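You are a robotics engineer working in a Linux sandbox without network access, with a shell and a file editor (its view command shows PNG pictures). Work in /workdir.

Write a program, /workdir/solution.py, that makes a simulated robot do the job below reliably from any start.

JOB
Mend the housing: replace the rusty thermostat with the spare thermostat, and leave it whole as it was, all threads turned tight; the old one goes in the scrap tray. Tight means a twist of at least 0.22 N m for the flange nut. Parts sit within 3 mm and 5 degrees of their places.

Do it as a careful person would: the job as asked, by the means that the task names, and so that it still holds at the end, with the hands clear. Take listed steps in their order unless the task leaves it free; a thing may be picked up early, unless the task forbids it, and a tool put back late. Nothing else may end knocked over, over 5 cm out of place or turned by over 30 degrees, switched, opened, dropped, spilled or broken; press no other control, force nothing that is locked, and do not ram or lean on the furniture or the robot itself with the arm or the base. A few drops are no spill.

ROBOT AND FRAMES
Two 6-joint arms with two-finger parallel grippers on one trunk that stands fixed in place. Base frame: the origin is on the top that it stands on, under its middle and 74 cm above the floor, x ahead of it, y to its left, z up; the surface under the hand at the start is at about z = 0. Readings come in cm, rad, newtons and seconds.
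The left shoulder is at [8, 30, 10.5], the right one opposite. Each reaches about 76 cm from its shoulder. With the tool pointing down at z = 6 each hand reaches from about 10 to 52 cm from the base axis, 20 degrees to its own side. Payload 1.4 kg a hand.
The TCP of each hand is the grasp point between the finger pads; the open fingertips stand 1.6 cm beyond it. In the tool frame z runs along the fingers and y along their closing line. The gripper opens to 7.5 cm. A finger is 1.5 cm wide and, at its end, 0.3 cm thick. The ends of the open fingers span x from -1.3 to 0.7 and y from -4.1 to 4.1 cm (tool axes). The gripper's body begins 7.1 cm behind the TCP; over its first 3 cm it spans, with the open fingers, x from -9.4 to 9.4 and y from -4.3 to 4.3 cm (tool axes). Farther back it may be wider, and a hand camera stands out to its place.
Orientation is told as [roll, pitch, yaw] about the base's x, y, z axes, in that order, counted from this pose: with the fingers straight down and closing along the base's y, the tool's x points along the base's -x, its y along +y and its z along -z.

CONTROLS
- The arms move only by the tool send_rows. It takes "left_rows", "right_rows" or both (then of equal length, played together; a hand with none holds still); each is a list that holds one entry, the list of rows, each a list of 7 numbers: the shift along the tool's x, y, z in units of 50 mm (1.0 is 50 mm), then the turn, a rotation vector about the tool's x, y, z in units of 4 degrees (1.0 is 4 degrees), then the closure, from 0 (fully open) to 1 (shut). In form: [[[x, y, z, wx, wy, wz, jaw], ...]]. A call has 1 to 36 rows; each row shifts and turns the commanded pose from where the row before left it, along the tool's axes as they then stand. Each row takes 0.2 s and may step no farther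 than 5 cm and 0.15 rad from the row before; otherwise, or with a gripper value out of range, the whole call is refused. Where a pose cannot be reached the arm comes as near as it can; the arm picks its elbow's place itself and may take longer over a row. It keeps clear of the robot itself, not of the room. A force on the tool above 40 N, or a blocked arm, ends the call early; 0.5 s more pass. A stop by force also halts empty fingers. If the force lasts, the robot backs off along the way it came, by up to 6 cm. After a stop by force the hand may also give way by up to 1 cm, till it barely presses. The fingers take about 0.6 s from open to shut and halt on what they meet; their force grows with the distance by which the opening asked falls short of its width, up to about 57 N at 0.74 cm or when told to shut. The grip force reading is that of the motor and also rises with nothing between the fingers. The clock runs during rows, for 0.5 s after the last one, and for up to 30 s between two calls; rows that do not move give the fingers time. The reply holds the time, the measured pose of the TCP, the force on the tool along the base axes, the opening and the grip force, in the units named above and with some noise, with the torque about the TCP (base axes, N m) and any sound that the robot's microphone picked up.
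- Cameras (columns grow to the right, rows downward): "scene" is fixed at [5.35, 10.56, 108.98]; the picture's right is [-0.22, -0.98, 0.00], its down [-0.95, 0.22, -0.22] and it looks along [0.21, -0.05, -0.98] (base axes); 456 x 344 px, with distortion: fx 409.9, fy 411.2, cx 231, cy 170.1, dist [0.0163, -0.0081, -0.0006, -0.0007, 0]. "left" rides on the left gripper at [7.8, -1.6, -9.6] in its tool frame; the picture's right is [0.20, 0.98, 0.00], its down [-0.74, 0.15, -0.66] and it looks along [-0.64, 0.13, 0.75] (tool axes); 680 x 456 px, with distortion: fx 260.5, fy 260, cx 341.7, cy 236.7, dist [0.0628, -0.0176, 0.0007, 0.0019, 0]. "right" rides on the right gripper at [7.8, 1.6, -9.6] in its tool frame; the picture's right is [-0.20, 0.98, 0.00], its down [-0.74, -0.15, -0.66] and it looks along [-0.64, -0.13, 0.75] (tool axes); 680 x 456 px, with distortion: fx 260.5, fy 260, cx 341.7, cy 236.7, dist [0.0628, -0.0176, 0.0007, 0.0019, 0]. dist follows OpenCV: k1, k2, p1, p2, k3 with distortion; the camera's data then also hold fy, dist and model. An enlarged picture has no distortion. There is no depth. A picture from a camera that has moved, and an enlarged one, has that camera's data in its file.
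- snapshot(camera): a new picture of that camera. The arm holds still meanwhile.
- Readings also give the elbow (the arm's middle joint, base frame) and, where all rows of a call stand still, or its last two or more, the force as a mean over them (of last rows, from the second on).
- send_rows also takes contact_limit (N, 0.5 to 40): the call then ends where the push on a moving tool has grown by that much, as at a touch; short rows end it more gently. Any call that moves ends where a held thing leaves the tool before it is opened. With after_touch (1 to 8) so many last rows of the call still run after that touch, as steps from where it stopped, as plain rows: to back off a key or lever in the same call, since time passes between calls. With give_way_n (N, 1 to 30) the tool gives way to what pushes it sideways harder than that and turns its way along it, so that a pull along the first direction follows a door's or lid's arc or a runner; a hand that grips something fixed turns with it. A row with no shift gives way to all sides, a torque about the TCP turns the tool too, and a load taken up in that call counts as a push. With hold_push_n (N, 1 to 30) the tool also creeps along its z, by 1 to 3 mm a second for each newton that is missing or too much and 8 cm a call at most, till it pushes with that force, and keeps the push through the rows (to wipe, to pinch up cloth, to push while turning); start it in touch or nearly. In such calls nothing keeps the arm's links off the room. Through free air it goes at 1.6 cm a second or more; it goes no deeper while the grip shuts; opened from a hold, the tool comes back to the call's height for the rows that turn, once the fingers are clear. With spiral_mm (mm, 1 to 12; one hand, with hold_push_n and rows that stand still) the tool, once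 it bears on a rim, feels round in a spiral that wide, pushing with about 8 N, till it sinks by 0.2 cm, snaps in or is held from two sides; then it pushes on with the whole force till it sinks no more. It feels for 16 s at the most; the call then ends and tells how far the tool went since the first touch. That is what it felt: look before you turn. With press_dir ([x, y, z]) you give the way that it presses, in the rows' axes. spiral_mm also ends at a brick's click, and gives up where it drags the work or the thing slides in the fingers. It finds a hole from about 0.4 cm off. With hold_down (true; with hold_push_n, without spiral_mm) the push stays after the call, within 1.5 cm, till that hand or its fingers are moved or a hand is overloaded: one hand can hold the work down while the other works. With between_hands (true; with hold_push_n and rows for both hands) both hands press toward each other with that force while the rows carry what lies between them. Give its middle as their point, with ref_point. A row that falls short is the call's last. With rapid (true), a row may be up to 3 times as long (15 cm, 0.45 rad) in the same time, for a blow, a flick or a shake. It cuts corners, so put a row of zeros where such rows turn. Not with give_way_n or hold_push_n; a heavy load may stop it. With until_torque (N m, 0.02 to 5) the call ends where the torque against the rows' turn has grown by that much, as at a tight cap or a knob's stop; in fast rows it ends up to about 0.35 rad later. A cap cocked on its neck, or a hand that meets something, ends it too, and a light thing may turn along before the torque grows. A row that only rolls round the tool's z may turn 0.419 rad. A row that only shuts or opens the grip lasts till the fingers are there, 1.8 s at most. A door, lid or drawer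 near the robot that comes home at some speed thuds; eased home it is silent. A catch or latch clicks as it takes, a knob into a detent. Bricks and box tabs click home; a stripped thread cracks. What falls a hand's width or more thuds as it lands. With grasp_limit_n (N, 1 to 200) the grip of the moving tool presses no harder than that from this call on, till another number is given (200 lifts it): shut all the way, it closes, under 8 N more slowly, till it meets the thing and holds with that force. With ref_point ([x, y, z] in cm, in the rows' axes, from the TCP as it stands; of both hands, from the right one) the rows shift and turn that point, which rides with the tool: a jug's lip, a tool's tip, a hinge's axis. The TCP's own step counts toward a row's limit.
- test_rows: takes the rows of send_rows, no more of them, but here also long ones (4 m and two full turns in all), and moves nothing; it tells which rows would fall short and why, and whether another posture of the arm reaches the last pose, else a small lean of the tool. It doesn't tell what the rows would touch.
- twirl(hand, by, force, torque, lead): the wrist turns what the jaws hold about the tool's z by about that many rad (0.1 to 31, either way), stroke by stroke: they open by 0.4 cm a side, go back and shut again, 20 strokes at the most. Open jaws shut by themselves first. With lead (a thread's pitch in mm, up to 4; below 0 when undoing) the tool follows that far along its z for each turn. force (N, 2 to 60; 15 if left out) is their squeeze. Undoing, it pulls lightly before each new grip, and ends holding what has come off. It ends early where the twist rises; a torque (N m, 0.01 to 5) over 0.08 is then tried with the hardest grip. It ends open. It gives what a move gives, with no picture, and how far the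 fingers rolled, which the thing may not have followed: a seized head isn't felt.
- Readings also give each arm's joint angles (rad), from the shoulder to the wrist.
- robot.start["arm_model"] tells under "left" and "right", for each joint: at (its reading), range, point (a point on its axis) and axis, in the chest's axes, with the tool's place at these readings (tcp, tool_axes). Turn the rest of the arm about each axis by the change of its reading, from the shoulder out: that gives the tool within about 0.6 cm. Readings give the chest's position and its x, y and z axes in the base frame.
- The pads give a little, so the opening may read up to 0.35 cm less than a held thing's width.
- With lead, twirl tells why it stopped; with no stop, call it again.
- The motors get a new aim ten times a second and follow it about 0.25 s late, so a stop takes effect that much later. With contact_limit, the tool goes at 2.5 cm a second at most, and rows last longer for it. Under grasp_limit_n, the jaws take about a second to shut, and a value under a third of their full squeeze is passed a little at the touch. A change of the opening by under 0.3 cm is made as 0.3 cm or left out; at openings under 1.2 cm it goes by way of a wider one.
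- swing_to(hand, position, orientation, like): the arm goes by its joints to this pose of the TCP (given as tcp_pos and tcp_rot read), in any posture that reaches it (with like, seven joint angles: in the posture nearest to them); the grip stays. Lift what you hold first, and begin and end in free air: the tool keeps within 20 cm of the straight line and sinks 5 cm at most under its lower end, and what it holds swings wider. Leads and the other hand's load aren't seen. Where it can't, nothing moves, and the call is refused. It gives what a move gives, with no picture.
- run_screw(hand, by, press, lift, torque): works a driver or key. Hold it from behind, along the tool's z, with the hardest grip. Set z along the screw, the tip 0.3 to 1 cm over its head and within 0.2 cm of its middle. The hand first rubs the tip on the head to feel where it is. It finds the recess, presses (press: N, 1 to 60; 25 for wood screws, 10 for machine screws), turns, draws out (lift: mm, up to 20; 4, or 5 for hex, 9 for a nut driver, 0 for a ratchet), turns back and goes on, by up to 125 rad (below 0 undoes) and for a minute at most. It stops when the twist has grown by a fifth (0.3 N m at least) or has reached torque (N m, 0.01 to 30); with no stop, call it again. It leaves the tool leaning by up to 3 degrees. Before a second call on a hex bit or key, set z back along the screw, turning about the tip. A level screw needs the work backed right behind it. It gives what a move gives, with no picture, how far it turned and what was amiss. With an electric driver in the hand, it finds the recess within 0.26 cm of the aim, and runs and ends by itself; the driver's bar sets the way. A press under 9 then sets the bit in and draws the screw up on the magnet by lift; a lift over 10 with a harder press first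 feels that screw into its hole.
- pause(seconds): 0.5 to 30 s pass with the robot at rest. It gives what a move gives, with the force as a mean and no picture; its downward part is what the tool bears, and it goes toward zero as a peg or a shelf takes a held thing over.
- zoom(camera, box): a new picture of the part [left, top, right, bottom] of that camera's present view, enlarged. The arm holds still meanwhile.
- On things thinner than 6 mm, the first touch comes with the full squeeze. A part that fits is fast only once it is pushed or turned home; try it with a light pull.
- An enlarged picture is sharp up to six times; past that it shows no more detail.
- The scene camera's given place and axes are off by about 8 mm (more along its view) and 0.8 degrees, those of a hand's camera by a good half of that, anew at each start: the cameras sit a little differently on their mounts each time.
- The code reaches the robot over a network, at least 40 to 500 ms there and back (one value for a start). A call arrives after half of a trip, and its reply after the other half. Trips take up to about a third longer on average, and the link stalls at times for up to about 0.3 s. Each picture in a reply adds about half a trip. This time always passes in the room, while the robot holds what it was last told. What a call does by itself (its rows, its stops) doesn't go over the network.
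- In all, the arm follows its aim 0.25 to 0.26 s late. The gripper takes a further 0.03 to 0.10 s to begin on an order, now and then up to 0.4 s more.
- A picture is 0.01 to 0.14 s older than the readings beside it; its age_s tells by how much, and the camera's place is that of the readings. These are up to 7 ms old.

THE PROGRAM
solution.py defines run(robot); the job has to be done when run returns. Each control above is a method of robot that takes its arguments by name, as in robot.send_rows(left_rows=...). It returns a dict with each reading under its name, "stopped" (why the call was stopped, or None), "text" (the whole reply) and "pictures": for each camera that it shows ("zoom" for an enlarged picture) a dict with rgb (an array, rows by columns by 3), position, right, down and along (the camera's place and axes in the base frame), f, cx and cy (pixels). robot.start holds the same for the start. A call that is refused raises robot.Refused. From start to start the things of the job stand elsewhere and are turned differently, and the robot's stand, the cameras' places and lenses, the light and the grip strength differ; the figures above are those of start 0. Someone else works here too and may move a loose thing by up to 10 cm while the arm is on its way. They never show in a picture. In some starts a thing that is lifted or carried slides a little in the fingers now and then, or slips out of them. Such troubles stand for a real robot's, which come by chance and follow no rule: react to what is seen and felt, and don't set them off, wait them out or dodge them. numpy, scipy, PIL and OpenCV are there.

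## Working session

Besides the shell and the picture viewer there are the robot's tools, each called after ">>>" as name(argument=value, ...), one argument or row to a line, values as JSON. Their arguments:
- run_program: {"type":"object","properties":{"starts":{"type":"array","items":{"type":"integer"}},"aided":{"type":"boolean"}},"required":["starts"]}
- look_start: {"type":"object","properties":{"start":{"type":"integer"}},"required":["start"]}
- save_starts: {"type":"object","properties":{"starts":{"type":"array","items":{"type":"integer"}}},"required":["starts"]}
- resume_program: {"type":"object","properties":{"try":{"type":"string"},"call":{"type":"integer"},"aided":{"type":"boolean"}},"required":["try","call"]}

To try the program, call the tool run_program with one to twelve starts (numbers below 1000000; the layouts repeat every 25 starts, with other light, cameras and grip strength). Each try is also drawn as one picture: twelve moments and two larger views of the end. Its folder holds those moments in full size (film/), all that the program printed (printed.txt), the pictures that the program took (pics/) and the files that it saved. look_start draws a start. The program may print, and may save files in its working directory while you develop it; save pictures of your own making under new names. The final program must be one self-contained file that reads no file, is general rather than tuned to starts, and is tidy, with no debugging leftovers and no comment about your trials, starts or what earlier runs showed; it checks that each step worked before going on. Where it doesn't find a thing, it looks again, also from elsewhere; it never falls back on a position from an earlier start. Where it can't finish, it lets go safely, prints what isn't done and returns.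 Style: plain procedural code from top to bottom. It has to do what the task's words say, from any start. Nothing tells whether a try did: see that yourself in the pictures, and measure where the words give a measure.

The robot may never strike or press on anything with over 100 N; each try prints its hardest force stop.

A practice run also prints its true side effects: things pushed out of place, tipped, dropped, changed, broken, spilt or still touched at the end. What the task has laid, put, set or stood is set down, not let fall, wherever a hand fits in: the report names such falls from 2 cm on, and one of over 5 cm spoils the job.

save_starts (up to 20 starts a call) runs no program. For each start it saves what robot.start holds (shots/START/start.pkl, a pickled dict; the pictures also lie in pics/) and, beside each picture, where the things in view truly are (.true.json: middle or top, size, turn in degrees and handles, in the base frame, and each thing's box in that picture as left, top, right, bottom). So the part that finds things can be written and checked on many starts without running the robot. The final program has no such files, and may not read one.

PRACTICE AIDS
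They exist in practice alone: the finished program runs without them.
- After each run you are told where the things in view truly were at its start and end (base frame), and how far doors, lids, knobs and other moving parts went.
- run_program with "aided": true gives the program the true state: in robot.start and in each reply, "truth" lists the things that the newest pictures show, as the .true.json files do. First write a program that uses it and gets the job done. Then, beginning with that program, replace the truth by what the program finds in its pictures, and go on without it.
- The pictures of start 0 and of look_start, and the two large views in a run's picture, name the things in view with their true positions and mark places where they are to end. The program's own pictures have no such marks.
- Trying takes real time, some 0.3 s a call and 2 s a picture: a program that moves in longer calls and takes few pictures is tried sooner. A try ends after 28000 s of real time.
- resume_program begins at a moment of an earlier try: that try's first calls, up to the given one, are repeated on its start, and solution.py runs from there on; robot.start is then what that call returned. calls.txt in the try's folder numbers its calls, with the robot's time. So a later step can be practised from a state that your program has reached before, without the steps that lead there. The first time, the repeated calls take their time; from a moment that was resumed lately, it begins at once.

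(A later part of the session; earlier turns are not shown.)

```bash
cd /workdir && cat src/c_fit.py src/e_see.py
```

```text
# ---------------------------------------------------------------- fitting models to pictures

def camera_pose(picture):
    return frame(picture['position'], np.c_[picture['right'], picture['down'], picture['along']])


def project(view, points):
    return points[..., :2] / points[..., 2:] * view['f'] + [view['cx'], view['cy']]


def sample(image, pixels):
    shape = pixels.shape[:-1]
    flat = pixels.reshape(len(pixels), -1, 2).astype('f4')
    values = cv2.remap(image, flat, None, cv2.INTER_LINEAR, borderMode=cv2.BORDER_REPLICATE)
    return values.reshape(shape + image.shape[2:])


def edge_maps(view):
    """Colour gradients and, for eight edge directions, the nearest edge pixel."""
    if 'gradient' not in view:
        image = cv2.GaussianBlur(np.sqrt(view['rgb'].astype('f4') / 255), (0, 0), 1.)
        gx, gy = cv2.Sobel(image, -1, 1, 0) / 8, cv2.Sobel(image, -1, 0, 1) / 8
        floor = max(.006, 3.2 * float(np.median(np.abs(gx).max(2))))
        edges = cv2.Canny((gx * 1e4).astype('i2'), (gy * 1e4).astype('i2'), floor * 1e4, floor * 1.6e4,
                          L2gradient=True) > 0
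        angle = np.degrees(np.arctan2(2 * (gx * gy).sum(2), (gx * gx - gy * gy).sum(2))) / 2
        nearest = np.full((8, *edges.shape, 2), -1e3, 'f4')
        for k in range(8):
            chosen = edges & (np.abs(wrap(angle - 22.5 * k, 180)) < 19)
            if chosen.any():
                labels = cv2.distanceTransformWithLabels((~chosen).astype('u1'), cv2.DIST_L2, 3,
                                                         labelType=cv2.DIST_LABEL_PIXEL)[1]
                nearest[k] = np.argwhere(chosen)[:, ::-1][labels - 1]
        view.update(gradient=np.dstack([gx, gy]), nearest=nearest, floor=floor)
    return view


def outline(view, parts, others=(), gap=5.):
    """Points on the visible edges of the parts, and the edges' directions, in the camera's frame.

    parts and others are lists of (model, pose in the camera's frame); others only hide.
    """
    rows = [np.zeros((0, 8))]
    for i, (model, pose) in enumerate(parts):
        eye = np.r_[inv(pose)[:3, 3], 1]
        for j, body in enumerate(model):
            if body['show'] == 'none':
                continue
            front = body['faces'] @ eye > 0
            ends = apply(pose, body['points'])[body['edges']]
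            ends = ends[((front[:, 0] != front[:, 1]) | front[:, 0] & body['sharp']) & (ends[..., 2] > 1).all(1)]
            if len(ends):
                length = norm(np.diff(project(view, ends), axis=1)[:, 0], axis=1)
                total = np.cumsum(length)
                at = np.arange(gap / 2, total[-1], gap)
                k = np.searchsorted(total, at)
                along = ends[k, 1] - ends[k, 0]
                share = .03 + .94 * (total[k] - at) / length[k]
                rows.append(np.c_[ends[k, 0] + along * share[:, None], along, np.tile([i, j], (len(k), 1))])
    rows = np.vstack(rows)
    pixels = project(view, rows[:, :3])
    rows = rows[(pixels > 4).all(1) & (pixels < np.array(view['rgb'].shape[1::-1]) - 5).all(1)]
    for i, (model, pose) in enumerate([*parts, *others]):
        eye = inv(pose)[:3, 3]
        for j, body in enumerate(model):
            if body['planes'] is None:
                continue
            rays = rows[:, :3] @ pose[:3, :3]
            hidden = entry(body, eye, rays, -.004) < 1
            own = rows[:, 6] == i
            close = np.flatnonzero(own & ~hidden & (norm(eye + rays - body['middle'], axis=1) < body['radius']))
            hidden[close] = (np.c_[eye + rays[close], np.ones(len(close))] @ body['planes'].T).max(1) < .004
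            rows = rows[~hidden | own & (rows[:, 7] == j)]
    return rows[:, :3], rows[:, 3:6]


def edge_normals(view, points, directions):
    along = project(view, points + 1e-3 * directions) - project(view, points)
    return np.c_[-along[:, 1], along[:, 0]] / (norm(along, axis=1)[:, None] + 1e-12)


def edge_offsets(view, pixels, normals, reach):
    """How far along each normal the picture's edge lies, and how clear it is (0 to 1)."""
    steps = np.arange(-reach - .5, reach + .6, .5)
    tangents = np.c_[normals[:, 1], -normals[:, 0]]
    line = pixels[:, None] + normals[:, None] * steps[None, :, None]
    slope = np.mean([np.concatenate([sample(view['gradient'][..., c:c + 3], line + k * tangents[:, None])
                                     for c in (0, 3)], 2) for k in (-1.5, 0, 1.5)], 0)
    across, along = (norm(slope[..., :3] * d[:, None, :1] + slope[..., 3:] * d[:, None, 1:], axis=2)
                     for d in (normals, tangents))
    middle = across[:, 1:-1]
    peak = (middle >= across[:, :-2]) & (middle > across[:, 2:]) & (middle > 2 * along[:, 1:-1])
    merit = (peak & (middle > view['floor'])) * np.minimum(middle, .05) ** .7
    merit = merit * np.exp(-1.6 * (steps[1:-1] / reach) ** 2)
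    i, k = np.arange(len(pixels)), merit.argmax(1) + 1
    bend = np.minimum(across[i, k - 1] - 2 * across[i, k] + across[i, k + 1], -1e-9)
    offsets = steps[k] + np.clip(.25 * (across[i, k - 1] - across[i, k + 1]) / bend, -.5, .5)
    return offsets, (merit.max(1) > 0) * np.minimum(across[i, k] / .025, 1)


def edge_samples(shots, pose, count):
    """For each shot: its view, the camera from the group's frame, and edge points and normals."""
    found = []
    for view, camera, parts, others in shots:
        seen = inv(camera) @ pose
        points, directions = outline(edge_maps(view), [(m, seen @ p) for m, p in parts],
                                     [(m, inv(camera) @ p) for m, p in others], 4.)
        keep = np.linspace(0, len(points) - 1, min(len(points), count // len(shots))).astype(int)
        if len(keep):
            found.append((view, seen, apply(inv(seen), points[keep]),
                          edge_normals(view, points[keep], directions[keep])))
    return found


def pixel_slopes(view, seen, moved, normals):
    """Pixels of group points, and how they shift along the normals with the group's twist."""
    points = apply(seen, moved)
    points[..., 2] = np.maximum(points[..., 2], 1)
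    depth = points[..., 2:]
    away = -(normals * points[..., :2]).sum(-1, keepdims=True) / depth
    slope = np.concatenate([np.broadcast_to(normals, moved[..., :2].shape), away], -1) * view['f'] / depth
    slope = slope @ seen[:3, :3]
    return project(view, points), np.concatenate([slope, np.cross(moved, slope)], -1)


def search(shots, pose, sigma, starts):
    """Slide many random guesses onto the nearest edges; return the best few distinct twists."""
    samples = edge_samples(shots, pose, 260)
    count = sum(len(points) for _, _, points, _ in samples)
    if count < 12:
        return [np.zeros(6)]
    x = np.random.default_rng(0).normal(size=(starts, 6)) * sigma * np.linspace(0, 1.5, starts)[:, None] ** .5
    span = np.sqrt(np.mean(np.concatenate([
        ((pixel_slopes(view, seen, points, normals)[1] * sigma) ** 2).sum(1)
        for view, seen, points, normals in samples])))
    for reach in np.geomspace(np.clip(span / 2, 3, 25), 1.5, 14):
        turns = Rotation.from_rotvec(x[:, 3:]).as_matrix()
        matrix, vector, merit = np.diag(sigma ** -2.)[None], -x / sigma ** 2, 0
        for view, seen, points, normals in samples:
            pixels, slopes = pixel_slopes(view, seen, points @ turns.transpose(0, 2, 1) + x[:, None, :3], normals)
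            at = np.clip(pixels.round().astype(int), 0, np.array(view['rgb'].shape[1::-1]) - 1)
            bins = np.round(np.degrees(np.arctan2(normals[:, 1], normals[:, 0])) / 22.5).astype(int) % 8
            miss = view['nearest'][bins[None], at[..., 1], at[..., 0]] - pixels
            weight = 1 / (1 + (miss ** 2).sum(2) / reach ** 2 / 2) ** 2
            weighted = slopes.transpose(0, 2, 1) * (weight * 150 / count / reach ** 2)[:, None]
            matrix = matrix + weighted @ slopes
            vector = vector + (weighted @ (miss * normals).sum(2)[..., None])[..., 0]
            merit = merit + weight.sum(1) / count
        x = x + np.linalg.solve(matrix, vector[..., None])[..., 0]
    order = np.argsort(-merit + .003 * ((x / sigma) ** 2).sum(1))
    best = [order[0]]
    for k in order[1:]:
        if len(best) < 3 and merit[k] > .85 * merit[best[0]] and norm((x[best] - x[k]) / sigma, axis=1).min() > .5:
            best.append(k)
    return x[best]


def refine(shots, pose, sigma, x):
    """Fit to a fraction of a pixel; return the twist and the share of the edges that match."""
    match = 0.
    for reach in (4., 2.5, 2.):
        samples = edge_samples(shots, pose @ twist(x), 1200)
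        if sum(len(points) for _, _, points, _ in samples) < 12:
            return x, 0.
        slopes, offsets, clear = [], [], []
        for view, seen, points, normals in samples:
            pixels, slope = pixel_slopes(view, seen, points, normals)
            offset, weight = edge_offsets(view, pixels, normals, reach)
            slopes.append(slope), offsets.append(offset), clear.append(weight)
        slopes, offsets, clear = map(np.concatenate, (slopes, offsets, clear))
        step = np.zeros(6)
        for _ in range(4):
            miss = offsets - slopes @ step
            weighted = slopes.T * (clear / (1 + (3 * miss / reach) ** 2) * .3)
            step = np.linalg.solve(weighted @ slopes + np.diag(sigma ** -2.), weighted @ offsets - x / sigma ** 2)
        x = untwist(twist(x) @ twist(step))
        match = float(np.mean((clear > 0) * (.5 + .5 * clear) * np.exp(-(miss / 1.3) ** 2)))
    return x, match


def fit(shots, pose, sigma, starts=60):
    """Fit the pose of a rigid group of parts, and tell how well it matches (0 to 1).

    Each shot is (view, camera pose, parts, others): the parts' poses are in the group's frame,
    all other poses in one common frame. sigma is the doubt about the pose in its own axes.
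    """
    results = [refine(shots, pose, sigma, x) for x in search(shots, pose, sigma, starts)]
    x, match = max(results, key=lambda r: r[1] - .002 * ((r[0] / sigma) ** 2).sum())
    return pose @ twist(x), match


# ---------------------------------------------------------------- looking

def enlarge(hand, box):
    view = link['robot'].zoom(camera=hand['name'], box=[float(b) for b in box])['pictures']['zoom']
    set_reading(hand, camera_pose(view) @ inv(hand['given_mount']))
    return view


def look(hand, centre, radius):
    """An enlarged picture of what lies within radius of this point."""
    lens = hand['lens']
    size = np.array(lens['rgb'].shape[1::-1])
    point = apply(inv(hand['pose'] @ hand['mount']), centre)
    half = np.minimum(lens['f'] * radius / max(point[2], 3) * size / size[1], size / 2)
    middle = np.clip(project(lens, point), half, size - half)
    return enlarge(hand, [*(middle - half), *(middle + half)])


def gripper(hand):
    return [(PALM, hand['pose']), (finger_model(hand['width']), hand['pose'])]


def hiding(names):
    """The grippers and all known things but these, as models with their poses."""
    return ([part for hand in hands.values() for part in gripper(hand)]
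            + [(things[name]['model'], pose_of(name)) for name in things if placed(name) and name not in names])


def shot(hand, view, names, origin, base=EYE):
    """What fit needs of one picture: these things as a group with that origin, in the frame base."""
    return (view, inv(base) @ hand['pose'] @ hand['mount'],
            [(things[name]['model'], inv(origin) @ pose_of(name)) for name in names],
            [(model, inv(base) @ pose) for model, pose in hiding(names)])


def calibrate_camera(hand):
    """Find where the camera truly sits from the outlines of the fingers."""
    pivot, shots = frame(hand['given_mount'][:3, 3]), []
    for width, box in ((1.5, (240, 150, 440, 284)), (4.1, (240, 150, 440, 284)), (FULL_WIDTH, (130, 150, 570, 445))):
        set_jaws(hand, width)
        shots.append((enlarge(hand, box), hand['given_mount'],
                      [(finger_model(hand['width']), inv(pivot))], [(PALM, EYE)]))
    pose, match = fit(shots, pivot, spread(.35, .35, .35, .3, .3, .3))
    hand['mount'] = pivot @ inv(pose) @ hand['given_mount']
    return match > .5


def stack():
    """The housing and the parts on it that can't turn."""
    return ['housing'] + [n for n in ('gasket', 'elbow') if things[n]['on'] == 'housing']


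def in_view(hand, point):
    seen = apply(inv(hand['pose'] @ hand['mount']), point)
    size = np.array(hand['lens']['rgb'].shape[1::-1])
    return seen[2] > 3 and (np.abs(project(hand['lens'], seen) / size - .5) < .47).all()


def locate_hand(hand):
    """Measure the hand's true pose against the housing; tell whether that worked."""
    centre = apply(pose_of('housing'), (0, 0, 4))
    if not in_view(hand, centre):
        return False
    view = look(hand, centre, 10)
    age_error(hand)
    sigma = np.maximum(1.5 * pose_doubt(hand), spread(.15, .15, .15, .5, .5, .5))
    for names in (stack(), ['housing']):
        pose, match = fit([shot(hand, view, names, hand['pose'], hand['pose'])], EYE, sigma,
                          100 if sigma[:3].max() > .3 else 25)
        if match > .5:
            learn_error(hand, hand['pose'] @ inv(pose))
            return True
    return False


def measure(hand, name, sigma, axes=None):
    """Measure a thing where it is thought to be; tell whether it is there.

    sigma is the doubt about its pose, along its own axes or the given ones.
    """
    thing = things[name]
    view = look(hand, apply(pose_of(name), thing['middle']), thing['radius'] + 1 + 2 * sigma[:2].max())
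    before = pose_of(name)
    origin = frame(apply(before, thing['middle']), before[:3, :3] if axes is None else axes)
    found, match = fit([shot(hand, view, [name], origin)], origin, sigma)
    if match < thing['match']:
        return False
    pose = found @ inv(origin) @ before
    turn = yaw_of(inv(before) @ pose)
    put(name, pose @ frame(yaw=wrap(turn, thing['period']) - turn), thing['on'])
    return True
```

```bash
cd /workdir && cat src/d_arm.py
```

```text
# ---------------------------------------------------------------- the arms and their errors

JOINTS = [0, 1, 3, 4, 5, 6]
FULL_WIDTH = 7.5
PLAY = np.radians(.14)      # slack of the shoulder's upright joint, to either side
LAG = np.radians([.22, .2, .18, .18, .15, .18])     # how far friction and slack hold each joint back
# Doubt about the terms of a hand's error: joint offsets, slack, tool, base, and what comes and goes.
PASSING_DOUBT = np.radians([.08, .04, .05, .15, .1, .07])
ERROR_DOUBT = np.r_[np.radians([.8, 1, 1, 1.7, 1.7, 3.2, .05]), spread(.15, .15, .15, .3, .3, .3),
                    spread(1.5, 1.5, .3, .5, .5, 3), PASSING_DOUBT]

link = {}       # the robot, and the hand that is at work
hands = {}      # name: what is known of that hand
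things = {}     # name: model, pose, and what carries it


class Trouble(Exception):
    """A step can't be done."""


class Mishap(Trouble):
    """A step went wrong and may be tried again."""


def shoulder(hand):
    return apply(hand['chest'], hand['points'][0])


def forward(hand, q):
    """The tool's pose at these joint angles, and its Jacobian."""
    pose, points, axes = hand['chest'], [], []
    for axis, point, angle in zip(hand['axes'], hand['points'], q - hand['zero']):
        points.append(apply(pose, point))
        axes.append(pose[:3, :3] @ axis)
        turn = cv2.Rodrigues(axis * angle)[0]
        pose = pose @ frame(point - turn @ point, turn)
    pose = pose @ hand['tool']
    return pose, np.vstack([np.cross(axes, pose[:3, 3] - points).T, np.transpose(axes)])


def gap_between(pose, target):
    """The shift and turn from one pose to another, along the base's axes."""
    return np.r_[target[:3, 3] - pose[:3, 3], cv2.Rodrigues(target[:3, :3] @ pose[:3, :3].T)[0][:, 0]]


def shifted(pose, gap):
    return frame(pose[:3, 3] + gap[:3], cv2.Rodrigues(gap[3:])[0] @ pose[:3, :3])


def joints_for(hand, target, q=None):
    """Joint angles for this pose of the tool, whether or not they lie within the joints' ranges."""
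    if q is None:
        azimuth = heading(target[:3, 3] - shoulder(hand))
        swing, roll = np.radians([azimuth, wrap(heading(-target[:3, 0]) - azimuth)]) * np.sign(hand['axes'][[0, 5], 2])
        q = np.r_[swing, 0, 1.7, 1.3, 1.57, roll]
    scale = np.array([1, 1, 1, 20, 20, 20])
    for _ in range(25):
        pose, jacobian = forward(hand, q)
        gap, jacobian = gap_between(pose, target) * scale, jacobian * scale[:, None]
        if norm(gap) < .003:
            return q
        step = np.linalg.solve(jacobian.T @ jacobian + .1 * np.eye(6), jacobian.T @ gap)
        q = q + step * min(1, .4 / np.abs(step).max())
    return np.full(6, 9.)


def joint_margin(hand, q):
    return float(np.degrees(np.minimum(q - hand['ranges'][:, 0], hand['ranges'][:, 1] - q).min()))


def error_terms(hand, q, slack=0.):
    """How each term of the error model shifts and turns the tool."""
    pose, jacobian = forward(hand, q)
    base = np.eye(6)
    base[:3, 3:] = np.cross(np.eye(3), pose[:3, 3] - shoulder(hand)).T
    return np.hstack([jacobian, jacobian[:, :1] * slack, np.kron(np.eye(2), pose[:3, :3]), base, jacobian])


def reading_for(hand, target):
    """The reading at which the tool truly has this pose, and the joint angles there."""
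    read, q = shifted(target, gap_between(hand['pose'], hand['read'])), None
    for _ in range(2):
        q = joints_for(hand, read, q)
        error = error_terms(hand, q) @ hand['error']
        read = frame(target[:3, 3] - error[:3], cv2.Rodrigues(-error[3:])[0] @ target[:3, :3])
    return read, q


def set_reading(hand, read, q=None):
    """Take in the tool's read pose and work out its true one."""
    q = joints_for(hand, read, hand['q'] if q is None else q)
    hand['slack'] = float(np.clip(hand['slack'] + (q[0] - hand['q'][0]) / PLAY, -1, 1))
    hand['travel'] += norm(q - hand['q'])
    hand.update(read=read, q=q, pose=shifted(read, error_terms(hand, q, hand['slack']) @ hand['error']))


def age_error(hand):
    """Forget the passing part of the error, the more the farther the arm has moved."""
    keep = np.r_[np.ones(len(ERROR_DOUBT) - 6), np.full(6, .9 * np.exp(-hand['travel'] / .5))]
    hand['error'] = hand['error'] * keep
    hand['doubt'] = hand['doubt'] * np.outer(keep, keep) + np.diag((1 - keep ** 2) * ERROR_DOUBT ** 2)
    hand['travel'] = 0.
    set_reading(hand, hand['read'])


def learn_error(hand, true):
    """Update the error model with a measured pose of the tool (a Kalman step)."""
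    terms = error_terms(hand, hand['q'], hand['slack'])
    gain = hand['doubt'] @ terms.T @ inv(terms @ hand['doubt'] @ terms.T
                                         + np.diag(spread(.01, .01, .01, .07, .07, .07) ** 2))
    hand['error'] = hand['error'] + gain @ (gap_between(hand['read'], true) - terms @ hand['error'])
    hand['doubt'] = hand['doubt'] - gain @ terms @ hand['doubt']
    set_reading(hand, hand['read'])


def pose_doubt(hand):
    """Standard deviations of the tool's true pose, along its own axes."""
    terms = np.kron(np.eye(2), hand['pose'][:3, :3].T) @ error_terms(hand, hand['q'])
    return np.sqrt(np.diag(terms @ hand['doubt'] @ terms.T))


def read_pose(reply, name):
    return frame(reply[name + '_tcp_pos'], Rotation.from_euler('xyz', reply[name + '_tcp_rot']).as_matrix() @ TOOL_DOWN)


def new_hand(name, start):
    model, lens = start['arm_model'][name], start['pictures'][name]
    axes = np.array(model['axis'])[JOINTS]
    mount = inv(read_pose(start, name)) @ camera_pose(lens)
    error = np.zeros(len(ERROR_DOUBT))
    error[6] = -PLAY
    return dict(name=name, chest=frame(start['chest position'], np.transpose(start['chest axes'])),
                axes=axes / norm(axes, axis=1)[:, None], points=np.array(model['point'])[JOINTS],
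                zero=np.array(model['at'])[JOINTS], ranges=np.array(model['range'])[JOINTS],
                tool=frame(model['tcp'], Rotation.from_matrix(np.transpose(model['tool_axes'])).as_matrix()),
                q=np.array(model['at'])[JOINTS], error=error, doubt=np.diag(ERROR_DOUBT ** 2), slack=0., travel=0.,
                lens=lens, given_mount=mount, mount=mount, jaw=0., aim=read_pose(start, name),
                drag=np.zeros(6), sag=np.zeros(6))


def take_in(reply):
    for name, hand in hands.items():
        set_reading(hand, read_pose(reply, name), np.array(reply[name + '_joint angles'])[JOINTS])
        hand.update(width=reply[name + '_width'], force=np.array(reply[name + '_contact_force']),
                    torque=np.array(reply[name + '_torque']))
    return reply


def pose_of(name):
    """The pose of a hand or a thing; what is held or stacked moves with its carrier."""
    if name in hands:
        return hands[name]['pose']
    return EYE if name is None else pose_of(things[name]['on']) @ things[name]['pose']


def placed(name):
    """Whether it is known where a thing is."""
    return name not in things or not things[name]['lost'] and placed(things[name]['on'])


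def put(name, pose, on=None):
    """Note a thing's pose in the base frame, and what carries it."""
    things[name].update(pose=inv(pose_of(on)) @ pose, on=on, lost=False)


def tool_pose(place, yaw, tilt=0., toward=0.):
    """The tool pointing down, its camera opposite the heading yaw, leaning by tilt toward a heading."""
    lean = cv2.Rodrigues(np.cross(level(toward), UP) * np.radians(tilt))[0]
    return frame(place, lean @ frame(yaw=yaw)[:3, :3] @ TOOL_DOWN)


def raised(pose, height):
    return frame((0, 0, height)) @ pose


def miss(pose, target):
    """How far apart two poses of the tool are; a degree counts as 0.6 mm."""
    gap = gap_between(pose, target)
    return norm(gap[:3]) + 3.5 * norm(gap[3:])


# ---------------------------------------------------------------- moving

def send(hand, rows, **options):
    """Play rows and keep track of the commanded pose; tell whether they ran without the stop that was asked for."""
    for first in range(0, len(rows), 36):
        chunk = np.array(rows[first:first + 36], float)
        reply = take_in(link['robot'].send_rows(**{hand['name'] + '_rows': [chunk.tolist()]}, **options))
        hand['jaw'] = chunk[-1, 6]
        for row in chunk:
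            hand['aim'] = hand['aim'] @ twist(np.r_[row[:3] * 5, np.radians(row[3:6] * 4)])
        if reply['stopped']:
            hand['aim'] = hand['read']
            if 'until_torque' not in options:
                raise Mishap(f"the {hand['name']} hand was stopped: {reply['stopped']}")
            return False
    return True


def rows_between(pose, target, jaw):
    """Rows that lead straight from one commanded pose to another."""
    shift, rotation = np.split(untwist(inv(pose) @ target), 2)
    count = int(max(1, np.ceil(norm(shift) / 3), np.ceil(norm(rotation) / .147)))
    return [[*(cv2.Rodrigues(-rotation * k / count)[0] @ shift / count / 5), *np.degrees(rotation / count) / 4, jaw]
            for k in range(count)]


def jaw_rows(width):
    return [[0, 0, 0, 0, 0, 0, 1 - width / FULL_WIDTH]]


def set_jaws(hand, width, force=200):
    send(hand, jaw_rows(width) * (1 if width else 2), grasp_limit_n=force)


def true_joints(hand):
    return hand['q'] + np.r_[hand['error'][6] * hand['slack'], np.zeros(5)]


def aim_for(hand, pose, before):
    """What to command for a true pose, aiming off for friction and sag, and the joint angles there."""
    read, q = reading_for(hand, pose)
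    hand['drag'] = np.where(np.abs(q - before) > 7e-4, np.sign(q - before) * LAG, hand['drag'])
    return shifted(read, forward(hand, q)[1] @ (hand['drag'] + hand['sag'])), q


def follow(hand, path, width=None, **options):
    """Go through these true poses; first set the jaws, if a width is given."""
    rows = [] if width is None else jaw_rows(width)
    jaw, aim, q = rows[0][6] if rows else hand['jaw'], hand['aim'], true_joints(hand)
    for pose in path:
        ahead, q = aim_for(hand, pose, q)
        rows += rows_between(aim, ahead, jaw)
        aim = ahead
    return send(hand, rows, **options)


def step_to(hand, pose):
    """Go to a near pose by the joints. Rows add up small errors in the commanded pose; this clears them."""
    aim, q = aim_for(hand, pose, true_joints(hand))
    if joint_margin(hand, joints_for(hand, aim, q)) < 1:
        return follow(hand, line(hand['pose'], pose, 1.))
    try:
        reply = take_in(link['robot'].swing_to(
            hand=hand['name'], position=aim[:3, 3].tolist(), like=np.insert(q, 2, 0).tolist(),
            orientation=Rotation.from_matrix(aim[:3, :3] @ TOOL_DOWN).as_euler('xyz').tolist()))
    except link['robot'].Refused:
        return follow(hand, line(hand['pose'], pose, 1.))
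    hand['aim'] = hand['read'] if reply['stopped'] else aim
    if reply['stopped']:
        raise Mishap(f"the {hand['name']} hand was stopped: {reply['stopped']}")


def note_sag(hand, target, share=1.):
    """In free air, what the joints fall short by is added to their aims, up to a bound."""
    short = reading_for(hand, target)[1] - true_joints(hand)
    hand['sag'] = np.clip(hand['sag'] + share * np.clip(short, -.012, .012), -.025, .025)


def line(pose, target, step):
    gap = gap_between(pose, target)
    count = int(max(1, np.ceil(norm(gap[:3]) / step), np.ceil(norm(gap[3:]) / .13)))
    return [shifted(pose, gap * k / count) for k in range(1, count + 1)]


def trim(hand, target, within):
    """Correct the hand's pose in free air until it is within so much of the target."""
    sag = hand['sag']
    for _ in range(6):
        if miss(hand['pose'], target) < within:
            break
        note_sag(hand, target, .7)
        step_to(hand, target)
    if miss(hand['pose'], target) > within + .15:       # something is in the way
        hand['sag'] = sag


def move(hand, target, within=.3, step=1.):
    """Go straight to a nearby pose."""
    follow(hand, line(hand['pose'], target, step))
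    trim(hand, target, within)


# ---------------------------------------------------------------- finding a way

POST = lathe([(3.5, z) for z in range(0, 60, 2)], sides=12)
COLUMN = lathe([(5.5, z) for z in range(-10, 16, 2)], sides=16)     # round each shoulder
BODY = [solid(block(-9.4, 9.4, -4.3, 4.3, -11.5, -7.1), 'dark'),
        solid(block(-9.4, 2, -7.5, 7.5, -20, -8.5), 'dark')]


def reach_to_spare(hand, pose):
    """How many degrees the joints have left at this pose; below zero it is out of reach."""
    return joint_margin(hand, reading_for(hand, pose)[1])


def load_of(hand):
    return next((name for name, thing in things.items() if thing['on'] == hand['name']), None)


def obstacles(*skip):
    """Points on all that stands in the hands' way."""
    return np.vstack([POST] + [COLUMN + shoulder(hand) for hand in hands.values()]
                     + [apply(pose_of(name), thing['points']) for name, thing in things.items()
                        if placed(name) and thing['on'] not in hands and name not in skip])


def room(solids, pose, points):
    """The gap between these solids at this pose and the nearest of the points."""
    local = apply(inv(pose), points)
    gap = 6.
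    for body in solids:
        near = local[norm(local - body['middle'], axis=1) < body['radius'] + gap]
        if len(near):
            gap = min(gap, (near @ body['planes'][:, :3].T + body['planes'][:, 3]).max(1).min())
    return gap


def aloft(hand, pose, height):
    """The pose raised to a height, leaning outward as far as the wrist needs."""
    place = np.r_[pose[:2, 3], max(height, pose[2, 3])]
    outward = np.cross(level(heading(place - shoulder(hand))), UP)
    for tilt in np.radians(np.arange(0, 50, 4)):
        leaning = frame(place, cv2.Rodrigues(outward * tilt)[0] @ pose[:3, :3])
        if reach_to_spare(hand, leaning) > 1:
            return leaning
    return frame(place, pose[:3, :3])


def route(hand, target, height):
    """Up, across at this height and down again, in short steps of the joints; None if out of reach."""
    poses = [aloft(hand, hand['pose'], z) for z in np.arange(height, hand['pose'][2, 3], -3)[::-1]]
    poses += [aloft(hand, target, z) for z in np.arange(height, target[2, 3], -3)]
    corners = [true_joints(hand)] + [reading_for(hand, pose)[1] for pose in poses + [target]]
    if min(joint_margin(hand, q) for q in corners[1:]) < -1:
        return None
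    path = []
    for a, b in zip(corners, corners[1:]):
        gap = gap_between(forward(hand, a)[0], forward(hand, b)[0])
        count = int(max(1, np.ceil(norm(gap[:3]) / 2.4), np.ceil(max(norm(gap[3:]), np.abs(b - a).max()) / .125)))
        for q in np.linspace(a, b, count + 1)[1:]:
            path.append(shifted(forward(hand, q)[0], error_terms(hand, q) @ hand['error']))
    return path[:-1] + [target]


def clear_way(hand, target):
    """The lowest way to a pose that keeps the gripper and its load clear of everything."""
    load, solids, points = load_of(hand), BODY + finger_model(hand['width']), obstacles()
    if load:
        solids = solids + [solid(apply(things[load]['pose'], things[load]['points']), None)]
    corners = np.vstack([body['points'] for body in solids])
    best, way = -np.inf, None
    for height in range(0, 28, 2):
        path = route(hand, target, height)
        if path is None:
            continue
        poses = [hand['pose']] + [step for a, b in zip([hand['pose']] + path, path) for step in line(a, b, 1.3)]
        gaps = np.array([[room(solids, pose, points), apply(pose, corners)[:, 2].min() - CLUTTER_HEIGHT]
                         for pose in poses])
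        places = np.array([pose[:2, 3] for pose in poses])
        near_ends = [gaps[k] - .3 + norm(places - places[k], axis=1)[:, None] * [.3, 1.5] for k in (0, -1)]
        margin = (gaps - np.minimum(np.min(near_ends, 0), 1.5)).min()
        if margin > best:
            best, way = margin, path
        if best > 0:
            break
    if best < -1:
        raise Mishap(f"the {hand['name']} hand has no clear way")
    return way


def round_shoulder(hand, bearing, distance, height, yaw):
    """A pose of the hand at this bearing and distance from its shoulder."""
    return aloft(hand, tool_pose(shoulder(hand) * [1, 1, 0] + distance * level(bearing), yaw), height)


def go_home(hand):
    outward = 20 * np.sign(shoulder(hand)[1])
    follow(hand, clear_way(hand, round_shoulder(hand, outward, 22, 16.5, outward)))


def travel(hand, target, within=.3):
    """Go to a pose, once the other hand is out of the way."""
    if link['working'] not in (None, hand['name']):
        go_home(hands[link['working']])
    link['working'] = hand['name']
    follow(hand, clear_way(hand, target))
    step_to(hand, target)
    trim(hand, target, within)
```

```bash
cd /workdir && cat src/f_spot.py src/y_main.py
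```

```text
# ---------------------------------------------------------------- searching the bench

CELL = .25
BENCH = np.stack(np.meshgrid(np.arange(6, 50, CELL), np.arange(-56, 56, CELL), [0.], indexing='ij'), -1)[:, :, 0]
# Ranges of log(red / green) and of log(blue / green), counted from the colour of the bench.
COLOURS = dict(bench=(-.13, .13, -.16, .1), blue=(-.6, 0, .17, .8), green=(-.8, -.22, -.45, .05),
               wood=(.22, .6, -.45, -.08), brass=(.15, .7, -1.6, -.35), rust=(.35, .9, -.6, 0),
               red=(.55, 2, -.4, .4), steel=(0, .28, .08, .4), any=(-9, 9, -9, 9))

bare = np.zeros(BENCH.shape[:2], bool)      # where the bench was seen to be free


def overview(hand):
    return enlarge(hand, (0, 0, *hand['lens']['rgb'].shape[1::-1]))


def from_above(hand, view, height, parts):
    """For each colour, where the picture shows it on a level plane at this height, clear of these parts."""
    camera, cells = hand['pose'] @ hand['mount'], BENCH + height * UP
    points = apply(inv(camera), cells)
    pixels = project(view, np.maximum(points, [-np.inf, -np.inf, .1]))
    seen = (points[..., 2] > 3) & (pixels > 1).all(2) & (pixels < np.array(view['rgb'].shape[1::-1]) - 2).all(2)
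    seen &= norm(BENCH - camera[:3, 3] * [1, 1, 0], axis=2) < 48
    for model, pose in parts:
        eye, rays = apply(inv(pose), camera[:3, 3]), (cells[seen] - camera[:3, 3]) @ pose[:3, :3]
        seen[seen] = np.min([entry(body, eye, rays, .15) for body in model if body['planes'] is not None], 0) > 1
    rgb = sample(cv2.GaussianBlur(view['rgb'].astype('f4'), (0, 0), .8) + 4, pixels * seen[..., None])
    chroma = np.log(rgb[..., [0, 2]] / rgb[..., 1:2])
    if 'bench colour' not in hand:
        hand['bench colour'] = np.median(chroma[seen], 0)
    u, v = np.moveaxis(chroma - hand['bench colour'], 2, 0)
    return {name: seen & (u > a) & (u < b) & (v > c) & (v < d) for name, (a, b, c, d) in COLOURS.items()}


def footprint(bodies, yaw, half):
    image = np.zeros((2 * half + 1, 2 * half + 1), 'u1')
    for body in bodies:
        corners = (apply(frame(yaw=yaw), body['points'])[:, 1::-1] / CELL + half).round().astype('i4')
        cv2.fillConvexPoly(image, cv2.convexHull(corners), 1)
    return image


def guesses(hand, view, names, height):
    """Upright poses at this height where the picture shows the colour and shape of a thing's first solid."""
    thing = things[names[0]]
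    colour, top = thing['model'][0]['colour'], thing['model'][0]['points'][:, 2].max()
    bodies = [body for body in thing['model'] if body['colour'] == colour and body['points'][:, 2].min() < top]
    maps = from_above(hand, view, height + top, hiding(names))
    key, yaws, scores = maps[colour].astype('f4'), range(0, 180, 10), []
    for yaw in yaws:
        inside = footprint(bodies, yaw, int(thing['radius'] / CELL) + 6)
        around = cv2.dilate(inside, np.ones((9, 9))) - cv2.dilate(inside, np.ones((3, 3)))
        scores.append((cv2.filter2D(key - maps['bench'], -1, inside.astype('f4'))
                       - cv2.filter2D(key, -1, around.astype('f4')) / 2) / inside.sum())
    best, turns, poses = np.max(scores, 0), np.argmax(scores, 0), []
    while len(poses) < 3 and best.max() > .12:
        cell = np.unravel_index(best.argmax(), best.shape)
        poses.append(frame(BENCH[cell] + height * UP, yaw=yaws[turns[cell]]))
        best[norm(BENCH - BENCH[cell], axis=2) < thing['radius'] + 1] = 0
    return poses


def spot(hand, view, name):
    """Look closely wherever an overview suggests a thing; give its pose, or None."""
    thing = things[name]
    names = stack() if name == 'housing' else [name]
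    sigma = spread(1.5, 1.5, 1, 2.5, 2.5, 8) if name == 'housing' else spread(.7, .7, .3, 1, 1, 10)
    for guess in (guess for height in thing['heights'] for guess in guesses(hand, view, names, height)):
        close = look(hand, apply(guess, thing['middle']), thing['radius'] + 2)
        pose, match = max((fit([shot(hand, close, names, pose_of(name))], guess @ frame(yaw=turn), sigma, 100)
                           for turn in range(0, thing['period'], thing['stride'])), key=lambda result: result[1])
        if match > thing['match'] + .08:
            return pose


def spot_on_housing(hand, name):
    """Look for a thing in its seat, or caught askew above it; tell whether it is there."""
    thing = things[name]
    seat = pose_of('housing') @ thing['seat']
    if not in_view(hand, apply(seat, thing['middle'])):
        return False
    view = look(hand, apply(seat, thing['middle']), thing['radius'] + thing['rise'])
    shots = [shot(hand, view, [name], pose_of(name))]
    pose, match = max((fit(shots, raised(seat, thing['rise'] * share) @ frame(yaw=turn), spread(.3, .3, .5, 7, 7, 10), 100)
                       for share in (0, .5, 1) for turn in range(0, thing['period'], thing['stride'])),
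                      key=lambda result: result[1])
    if match > thing['match'] + .08:
        put(name, pose, 'housing')
    return placed(name)


def lookouts(hand):
    """Poses from which the hand's camera covers its side of the bench."""
    inward = -np.sign(shoulder(hand)[1])
    return [round_shoulder(hand, bearing * inward, 22, 18, yaw * inward)
            for bearing, yaw in ((40, 45), (60, 90), (25, -10), (-30, 70))]


def viewpoints(hand, point):
    """Poses from which the hand's camera looks at this point of the bench."""
    offset = point[:2] - shoulder(hand)[:2]
    distance, poses = np.clip(norm(offset) - 4, 20, 30), []
    for aside in (0, 25, -25):
        bearing = heading(offset) + aside
        yaw = heading(offset - (distance - 8) * level(bearing)[:2])
        poses.append(round_shoulder(hand, bearing, distance, 17, yaw))
    return [pose for pose in poses if reach_to_spare(hand, pose) > 0]


def find_housing(hand):
    """Find the housing, and from it where the hand truly is."""
    near = viewpoints(hand, pose_of('housing')[:3, 3]) if placed('housing') else []
    for pose in near + lookouts(hand):
        travel(hand, pose, 1)
        seen = spot(hand, overview(hand), 'housing')
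        if seen is not None:
            if not placed('housing'):
                put('housing', frame(seen[:3, 3] * [1, 1, 0], yaw=yaw_of(seen)))
            learn_error(hand, pose_of('housing') @ inv(seen) @ hand['pose'])
            return
    raise Trouble(f"the {hand['name']} hand can't find the housing")


def look_for(hand, names):
    """Note the bare bench in the hand's view, and those of these things that it shows."""
    locate_hand(hand)
    view = overview(hand)
    bare[from_above(hand, view, 0, gripper(hand))['bench']] = True
    for name in names:
        pose = None if placed(name) else spot(hand, view, name)
        if pose is not None:
            put(name, pose)


def find(name):
    """Search for a lost thing, first round its last place and then all over the bench."""
    if placed(name):
        return
    last = pose_of(name)[:3, 3]
    order = sorted(hands.values(), key=lambda hand: norm(shoulder(hand) - last))
    tour = [(hand, pose) for hand in order for pose in viewpoints(hand, last) + lookouts(hand)]
    for hand, pose in tour:
        travel(hand, pose, 1)
        look_for(hand, [name])
        if placed(name) or 'seat' in things[name] and spot_on_housing(hand, name):
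            return
    raise Trouble(f"the {name} can't be found")


def survey():
    """Find the housing with both hands, and map the bench."""
    wanted = ('gasket rest', 'spare thermostat', 'tray')
    for hand in hands.values():
        go_home(hand)
        for pose in lookouts(hand):
            if calibrate_camera(hand):
                break
            travel(hand, pose, 1)
    for hand in hands.values():
        find_housing(hand)
        for pose in lookouts(hand):
            travel(hand, pose, 1)
            look_for(hand, wanted)
    for name in wanted:
        find(name)


# ---------------------------------------------------------------- the job

NUTS = ('right nut', 'left nut')


def add_thing(name, model, period=360, stride=180, heights=(0,), match=.5, **handling):
    """Note a thing whose place isn't known yet.

    period is its symmetry in degrees; a search tries its yaw in strides, at these heights; match is the share of
    its edges that a picture has to show. handling gives its seat on the housing, how far it has to rise from there
    to be free, its grips, its width in the jaws, and their opening and force.
    """
    points = surface_points(model)
    middle = (points.max(0) + points.min(0)) / 2
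    things[name] = dict(model=model, pose=EYE, on=None, lost=True, period=period, stride=stride, heights=heights,
                        match=match, points=points, middle=middle, radius=norm(points - middle, axis=1).max(),
                        top=points[:, 2].max(), span=norm(points[:, :2], axis=1).max(), **handling)


def begin(robot):
    link.update(robot=robot, working=None)
    for name in ('right', 'left'):
        hands[name] = new_hand(name, robot.start)
    take_in(robot.start)
    bare[:] = False
    add_thing('housing', HOUSING)
    add_thing('gasket rest', REST, period=180)
    add_thing('tray', TRAY, period=180)
    add_thing('gasket', GASKET, seat=frame((0, 0, DECK_Z)), stride=90, heights=(REST_TOP, 0),
              grips=[grip for yaw, way in ((0, 1), (180, -1))
                     for grip in pinches(4.5 * way, -.25, yaw) + pinches(-4.7 * way, -.25, yaw, 8)],
              width=2.1, opening=3.4, force=12, rise=STUD_TOP - DECK_Z + .25)
    add_thing('elbow', ELBOW, seat=frame((0, 0, DECK_Z + GASKET_THICK)), grips=pinches(0, 1.15),
              width=5.35, opening=6.4, force=50, rise=STUD_TOP - DECK_Z - GASKET_THICK + .25)
    for name, side in zip(NUTS, (-1, 1)):
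        add_thing(name, NUT, 60, 30, seat=frame((0, side * STUD_Y, NUT_SEAT)), grips=[(0, NUT_GRIP)],
                  width=1.25, opening=2.4, force=40, rise=.5, side=side)
    bridge = dict(period=180, stride=30, seat=frame((0, 0, THERMOSTAT_SEAT), yaw=90), grips=pinches(0, 3.65),
                  width=.95, opening=2.4, force=30, rise=DECK_Z - THERMOSTAT_SEAT + .3)
    add_thing('spare thermostat', thermostat_model('steel', 'brass'), **bridge)
    add_thing('old thermostat', thermostat_model('rust', 'rust'), match=.36, heights=(0, TRAY_FLOOR), **bridge)
    for name in ('old thermostat', 'gasket', 'elbow', *NUTS):
        things[name].update(pose=things[name]['seat'], on='housing', lost=False)


def rest_goals(name):
    return [(0, pose_of('gasket rest') @ frame((0, 0, REST_TOP), yaw=yaw)) for yaw in (0, 180)]


def tray_goals(name):
    return [(abs(x) * 2, pose_of('tray') @ frame((x, 0, TRAY_FLOOR), yaw=yaw))
            for x in (0, 2, -2) for yaw in range(0, 360, 20)]


def seat_goals(name):
    return [(0, pose_of('housing') @ things[name]['seat'] @ frame(yaw=yaw))
            for yaw in ((0,) if name == 'elbow' else (0, 180))]


def give_up_load(hand):
    """Lower whatever the fingers may still hold until something bears it, and open them."""
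    load, start = load_of(hand), hand['pose']
    if load:
        for height in np.arange(start[2, 3] - 1, TIP, -1) if hand['width'] > .1 else ():
            follow(hand, [raised(start, height - start[2, 3])])
            if hand['pose'][2, 3] > height + .5:
                break
        put(load, pose_of(load))
        things[load]['lost'] = True
    if hand['jaw'] == 1:
        set_jaws(hand, min(max(hand['width'] + .8, NUT_OPEN), FULL_WIDTH))


def recover():
    """After a mishap, let go of what isn't properly held and lift the hand clear."""
    hand = hands.get(link['working'])
    if hand is not None:
        if not (load_of(hand) and has_load(hand, load_of(hand))):
            give_up_load(hand)
        withdraw(hand, 3)


def persist(step, *arguments):
    """Do a step, going on from where it stands after each mishap."""
    for attempt in range(6):
        try:
            if attempt:
                recover()
            return step(*arguments)
        except Mishap as mishap:
            print('Trying again:', mishap)
    raise Trouble('it went wrong too often')


def park_load(hand):
    if load_of(hand):
        persist(bring, load_of(hand), bench_goals)


def clear_away():
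    """Set down whatever is still held, and take both hands clear."""
    for step in (park_load, give_up_load, go_home):
        for hand in hands.values():
            try:
                step(hand)
            except (Trouble, link['robot'].Refused) as trouble:
                print(f'While clearing away: {trouble}.')


STEPS = [('find the housing and the parts', survey),
         ('take off the right nut', undo_nut, 'right nut'),
         ('take off the left nut', undo_nut, 'left nut'),
         ('take off the elbow', bring, 'elbow', bench_goals),
         ('lay the gasket on its rest', bring, 'gasket', rest_goals, 'gasket rest'),
         ('put the old thermostat in the tray', bring, 'old thermostat', tray_goals, 'tray'),
         ('fit the spare thermostat', bring, 'spare thermostat', seat_goals, 'housing'),
         ('fit the gasket', bring, 'gasket', seat_goals, 'housing'),
         ('fit the elbow', bring, 'elbow', seat_goals, 'housing'),
         ('fit and tighten the left nut', refit_nut, 'left nut'),
         ('fit and tighten the right nut', refit_nut, 'right nut'),
         ('check that the left nut is still tight', refit_nut, 'left nut'),
         ('check that the right nut is still tight', refit_nut, 'right nut')]


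def run(robot):
    begin(robot)
    for index, (_, *step) in enumerate(STEPS):
        try:
            persist(*step)
        except (Trouble, robot.Refused) as trouble:
            print(f"Stopping: {trouble}. Not done: {'; '.join(text for text, *_ in STEPS[index:])}.")
            break
    else:
        print('The thermostat is replaced and both nuts are tight.')
    clear_away()
```

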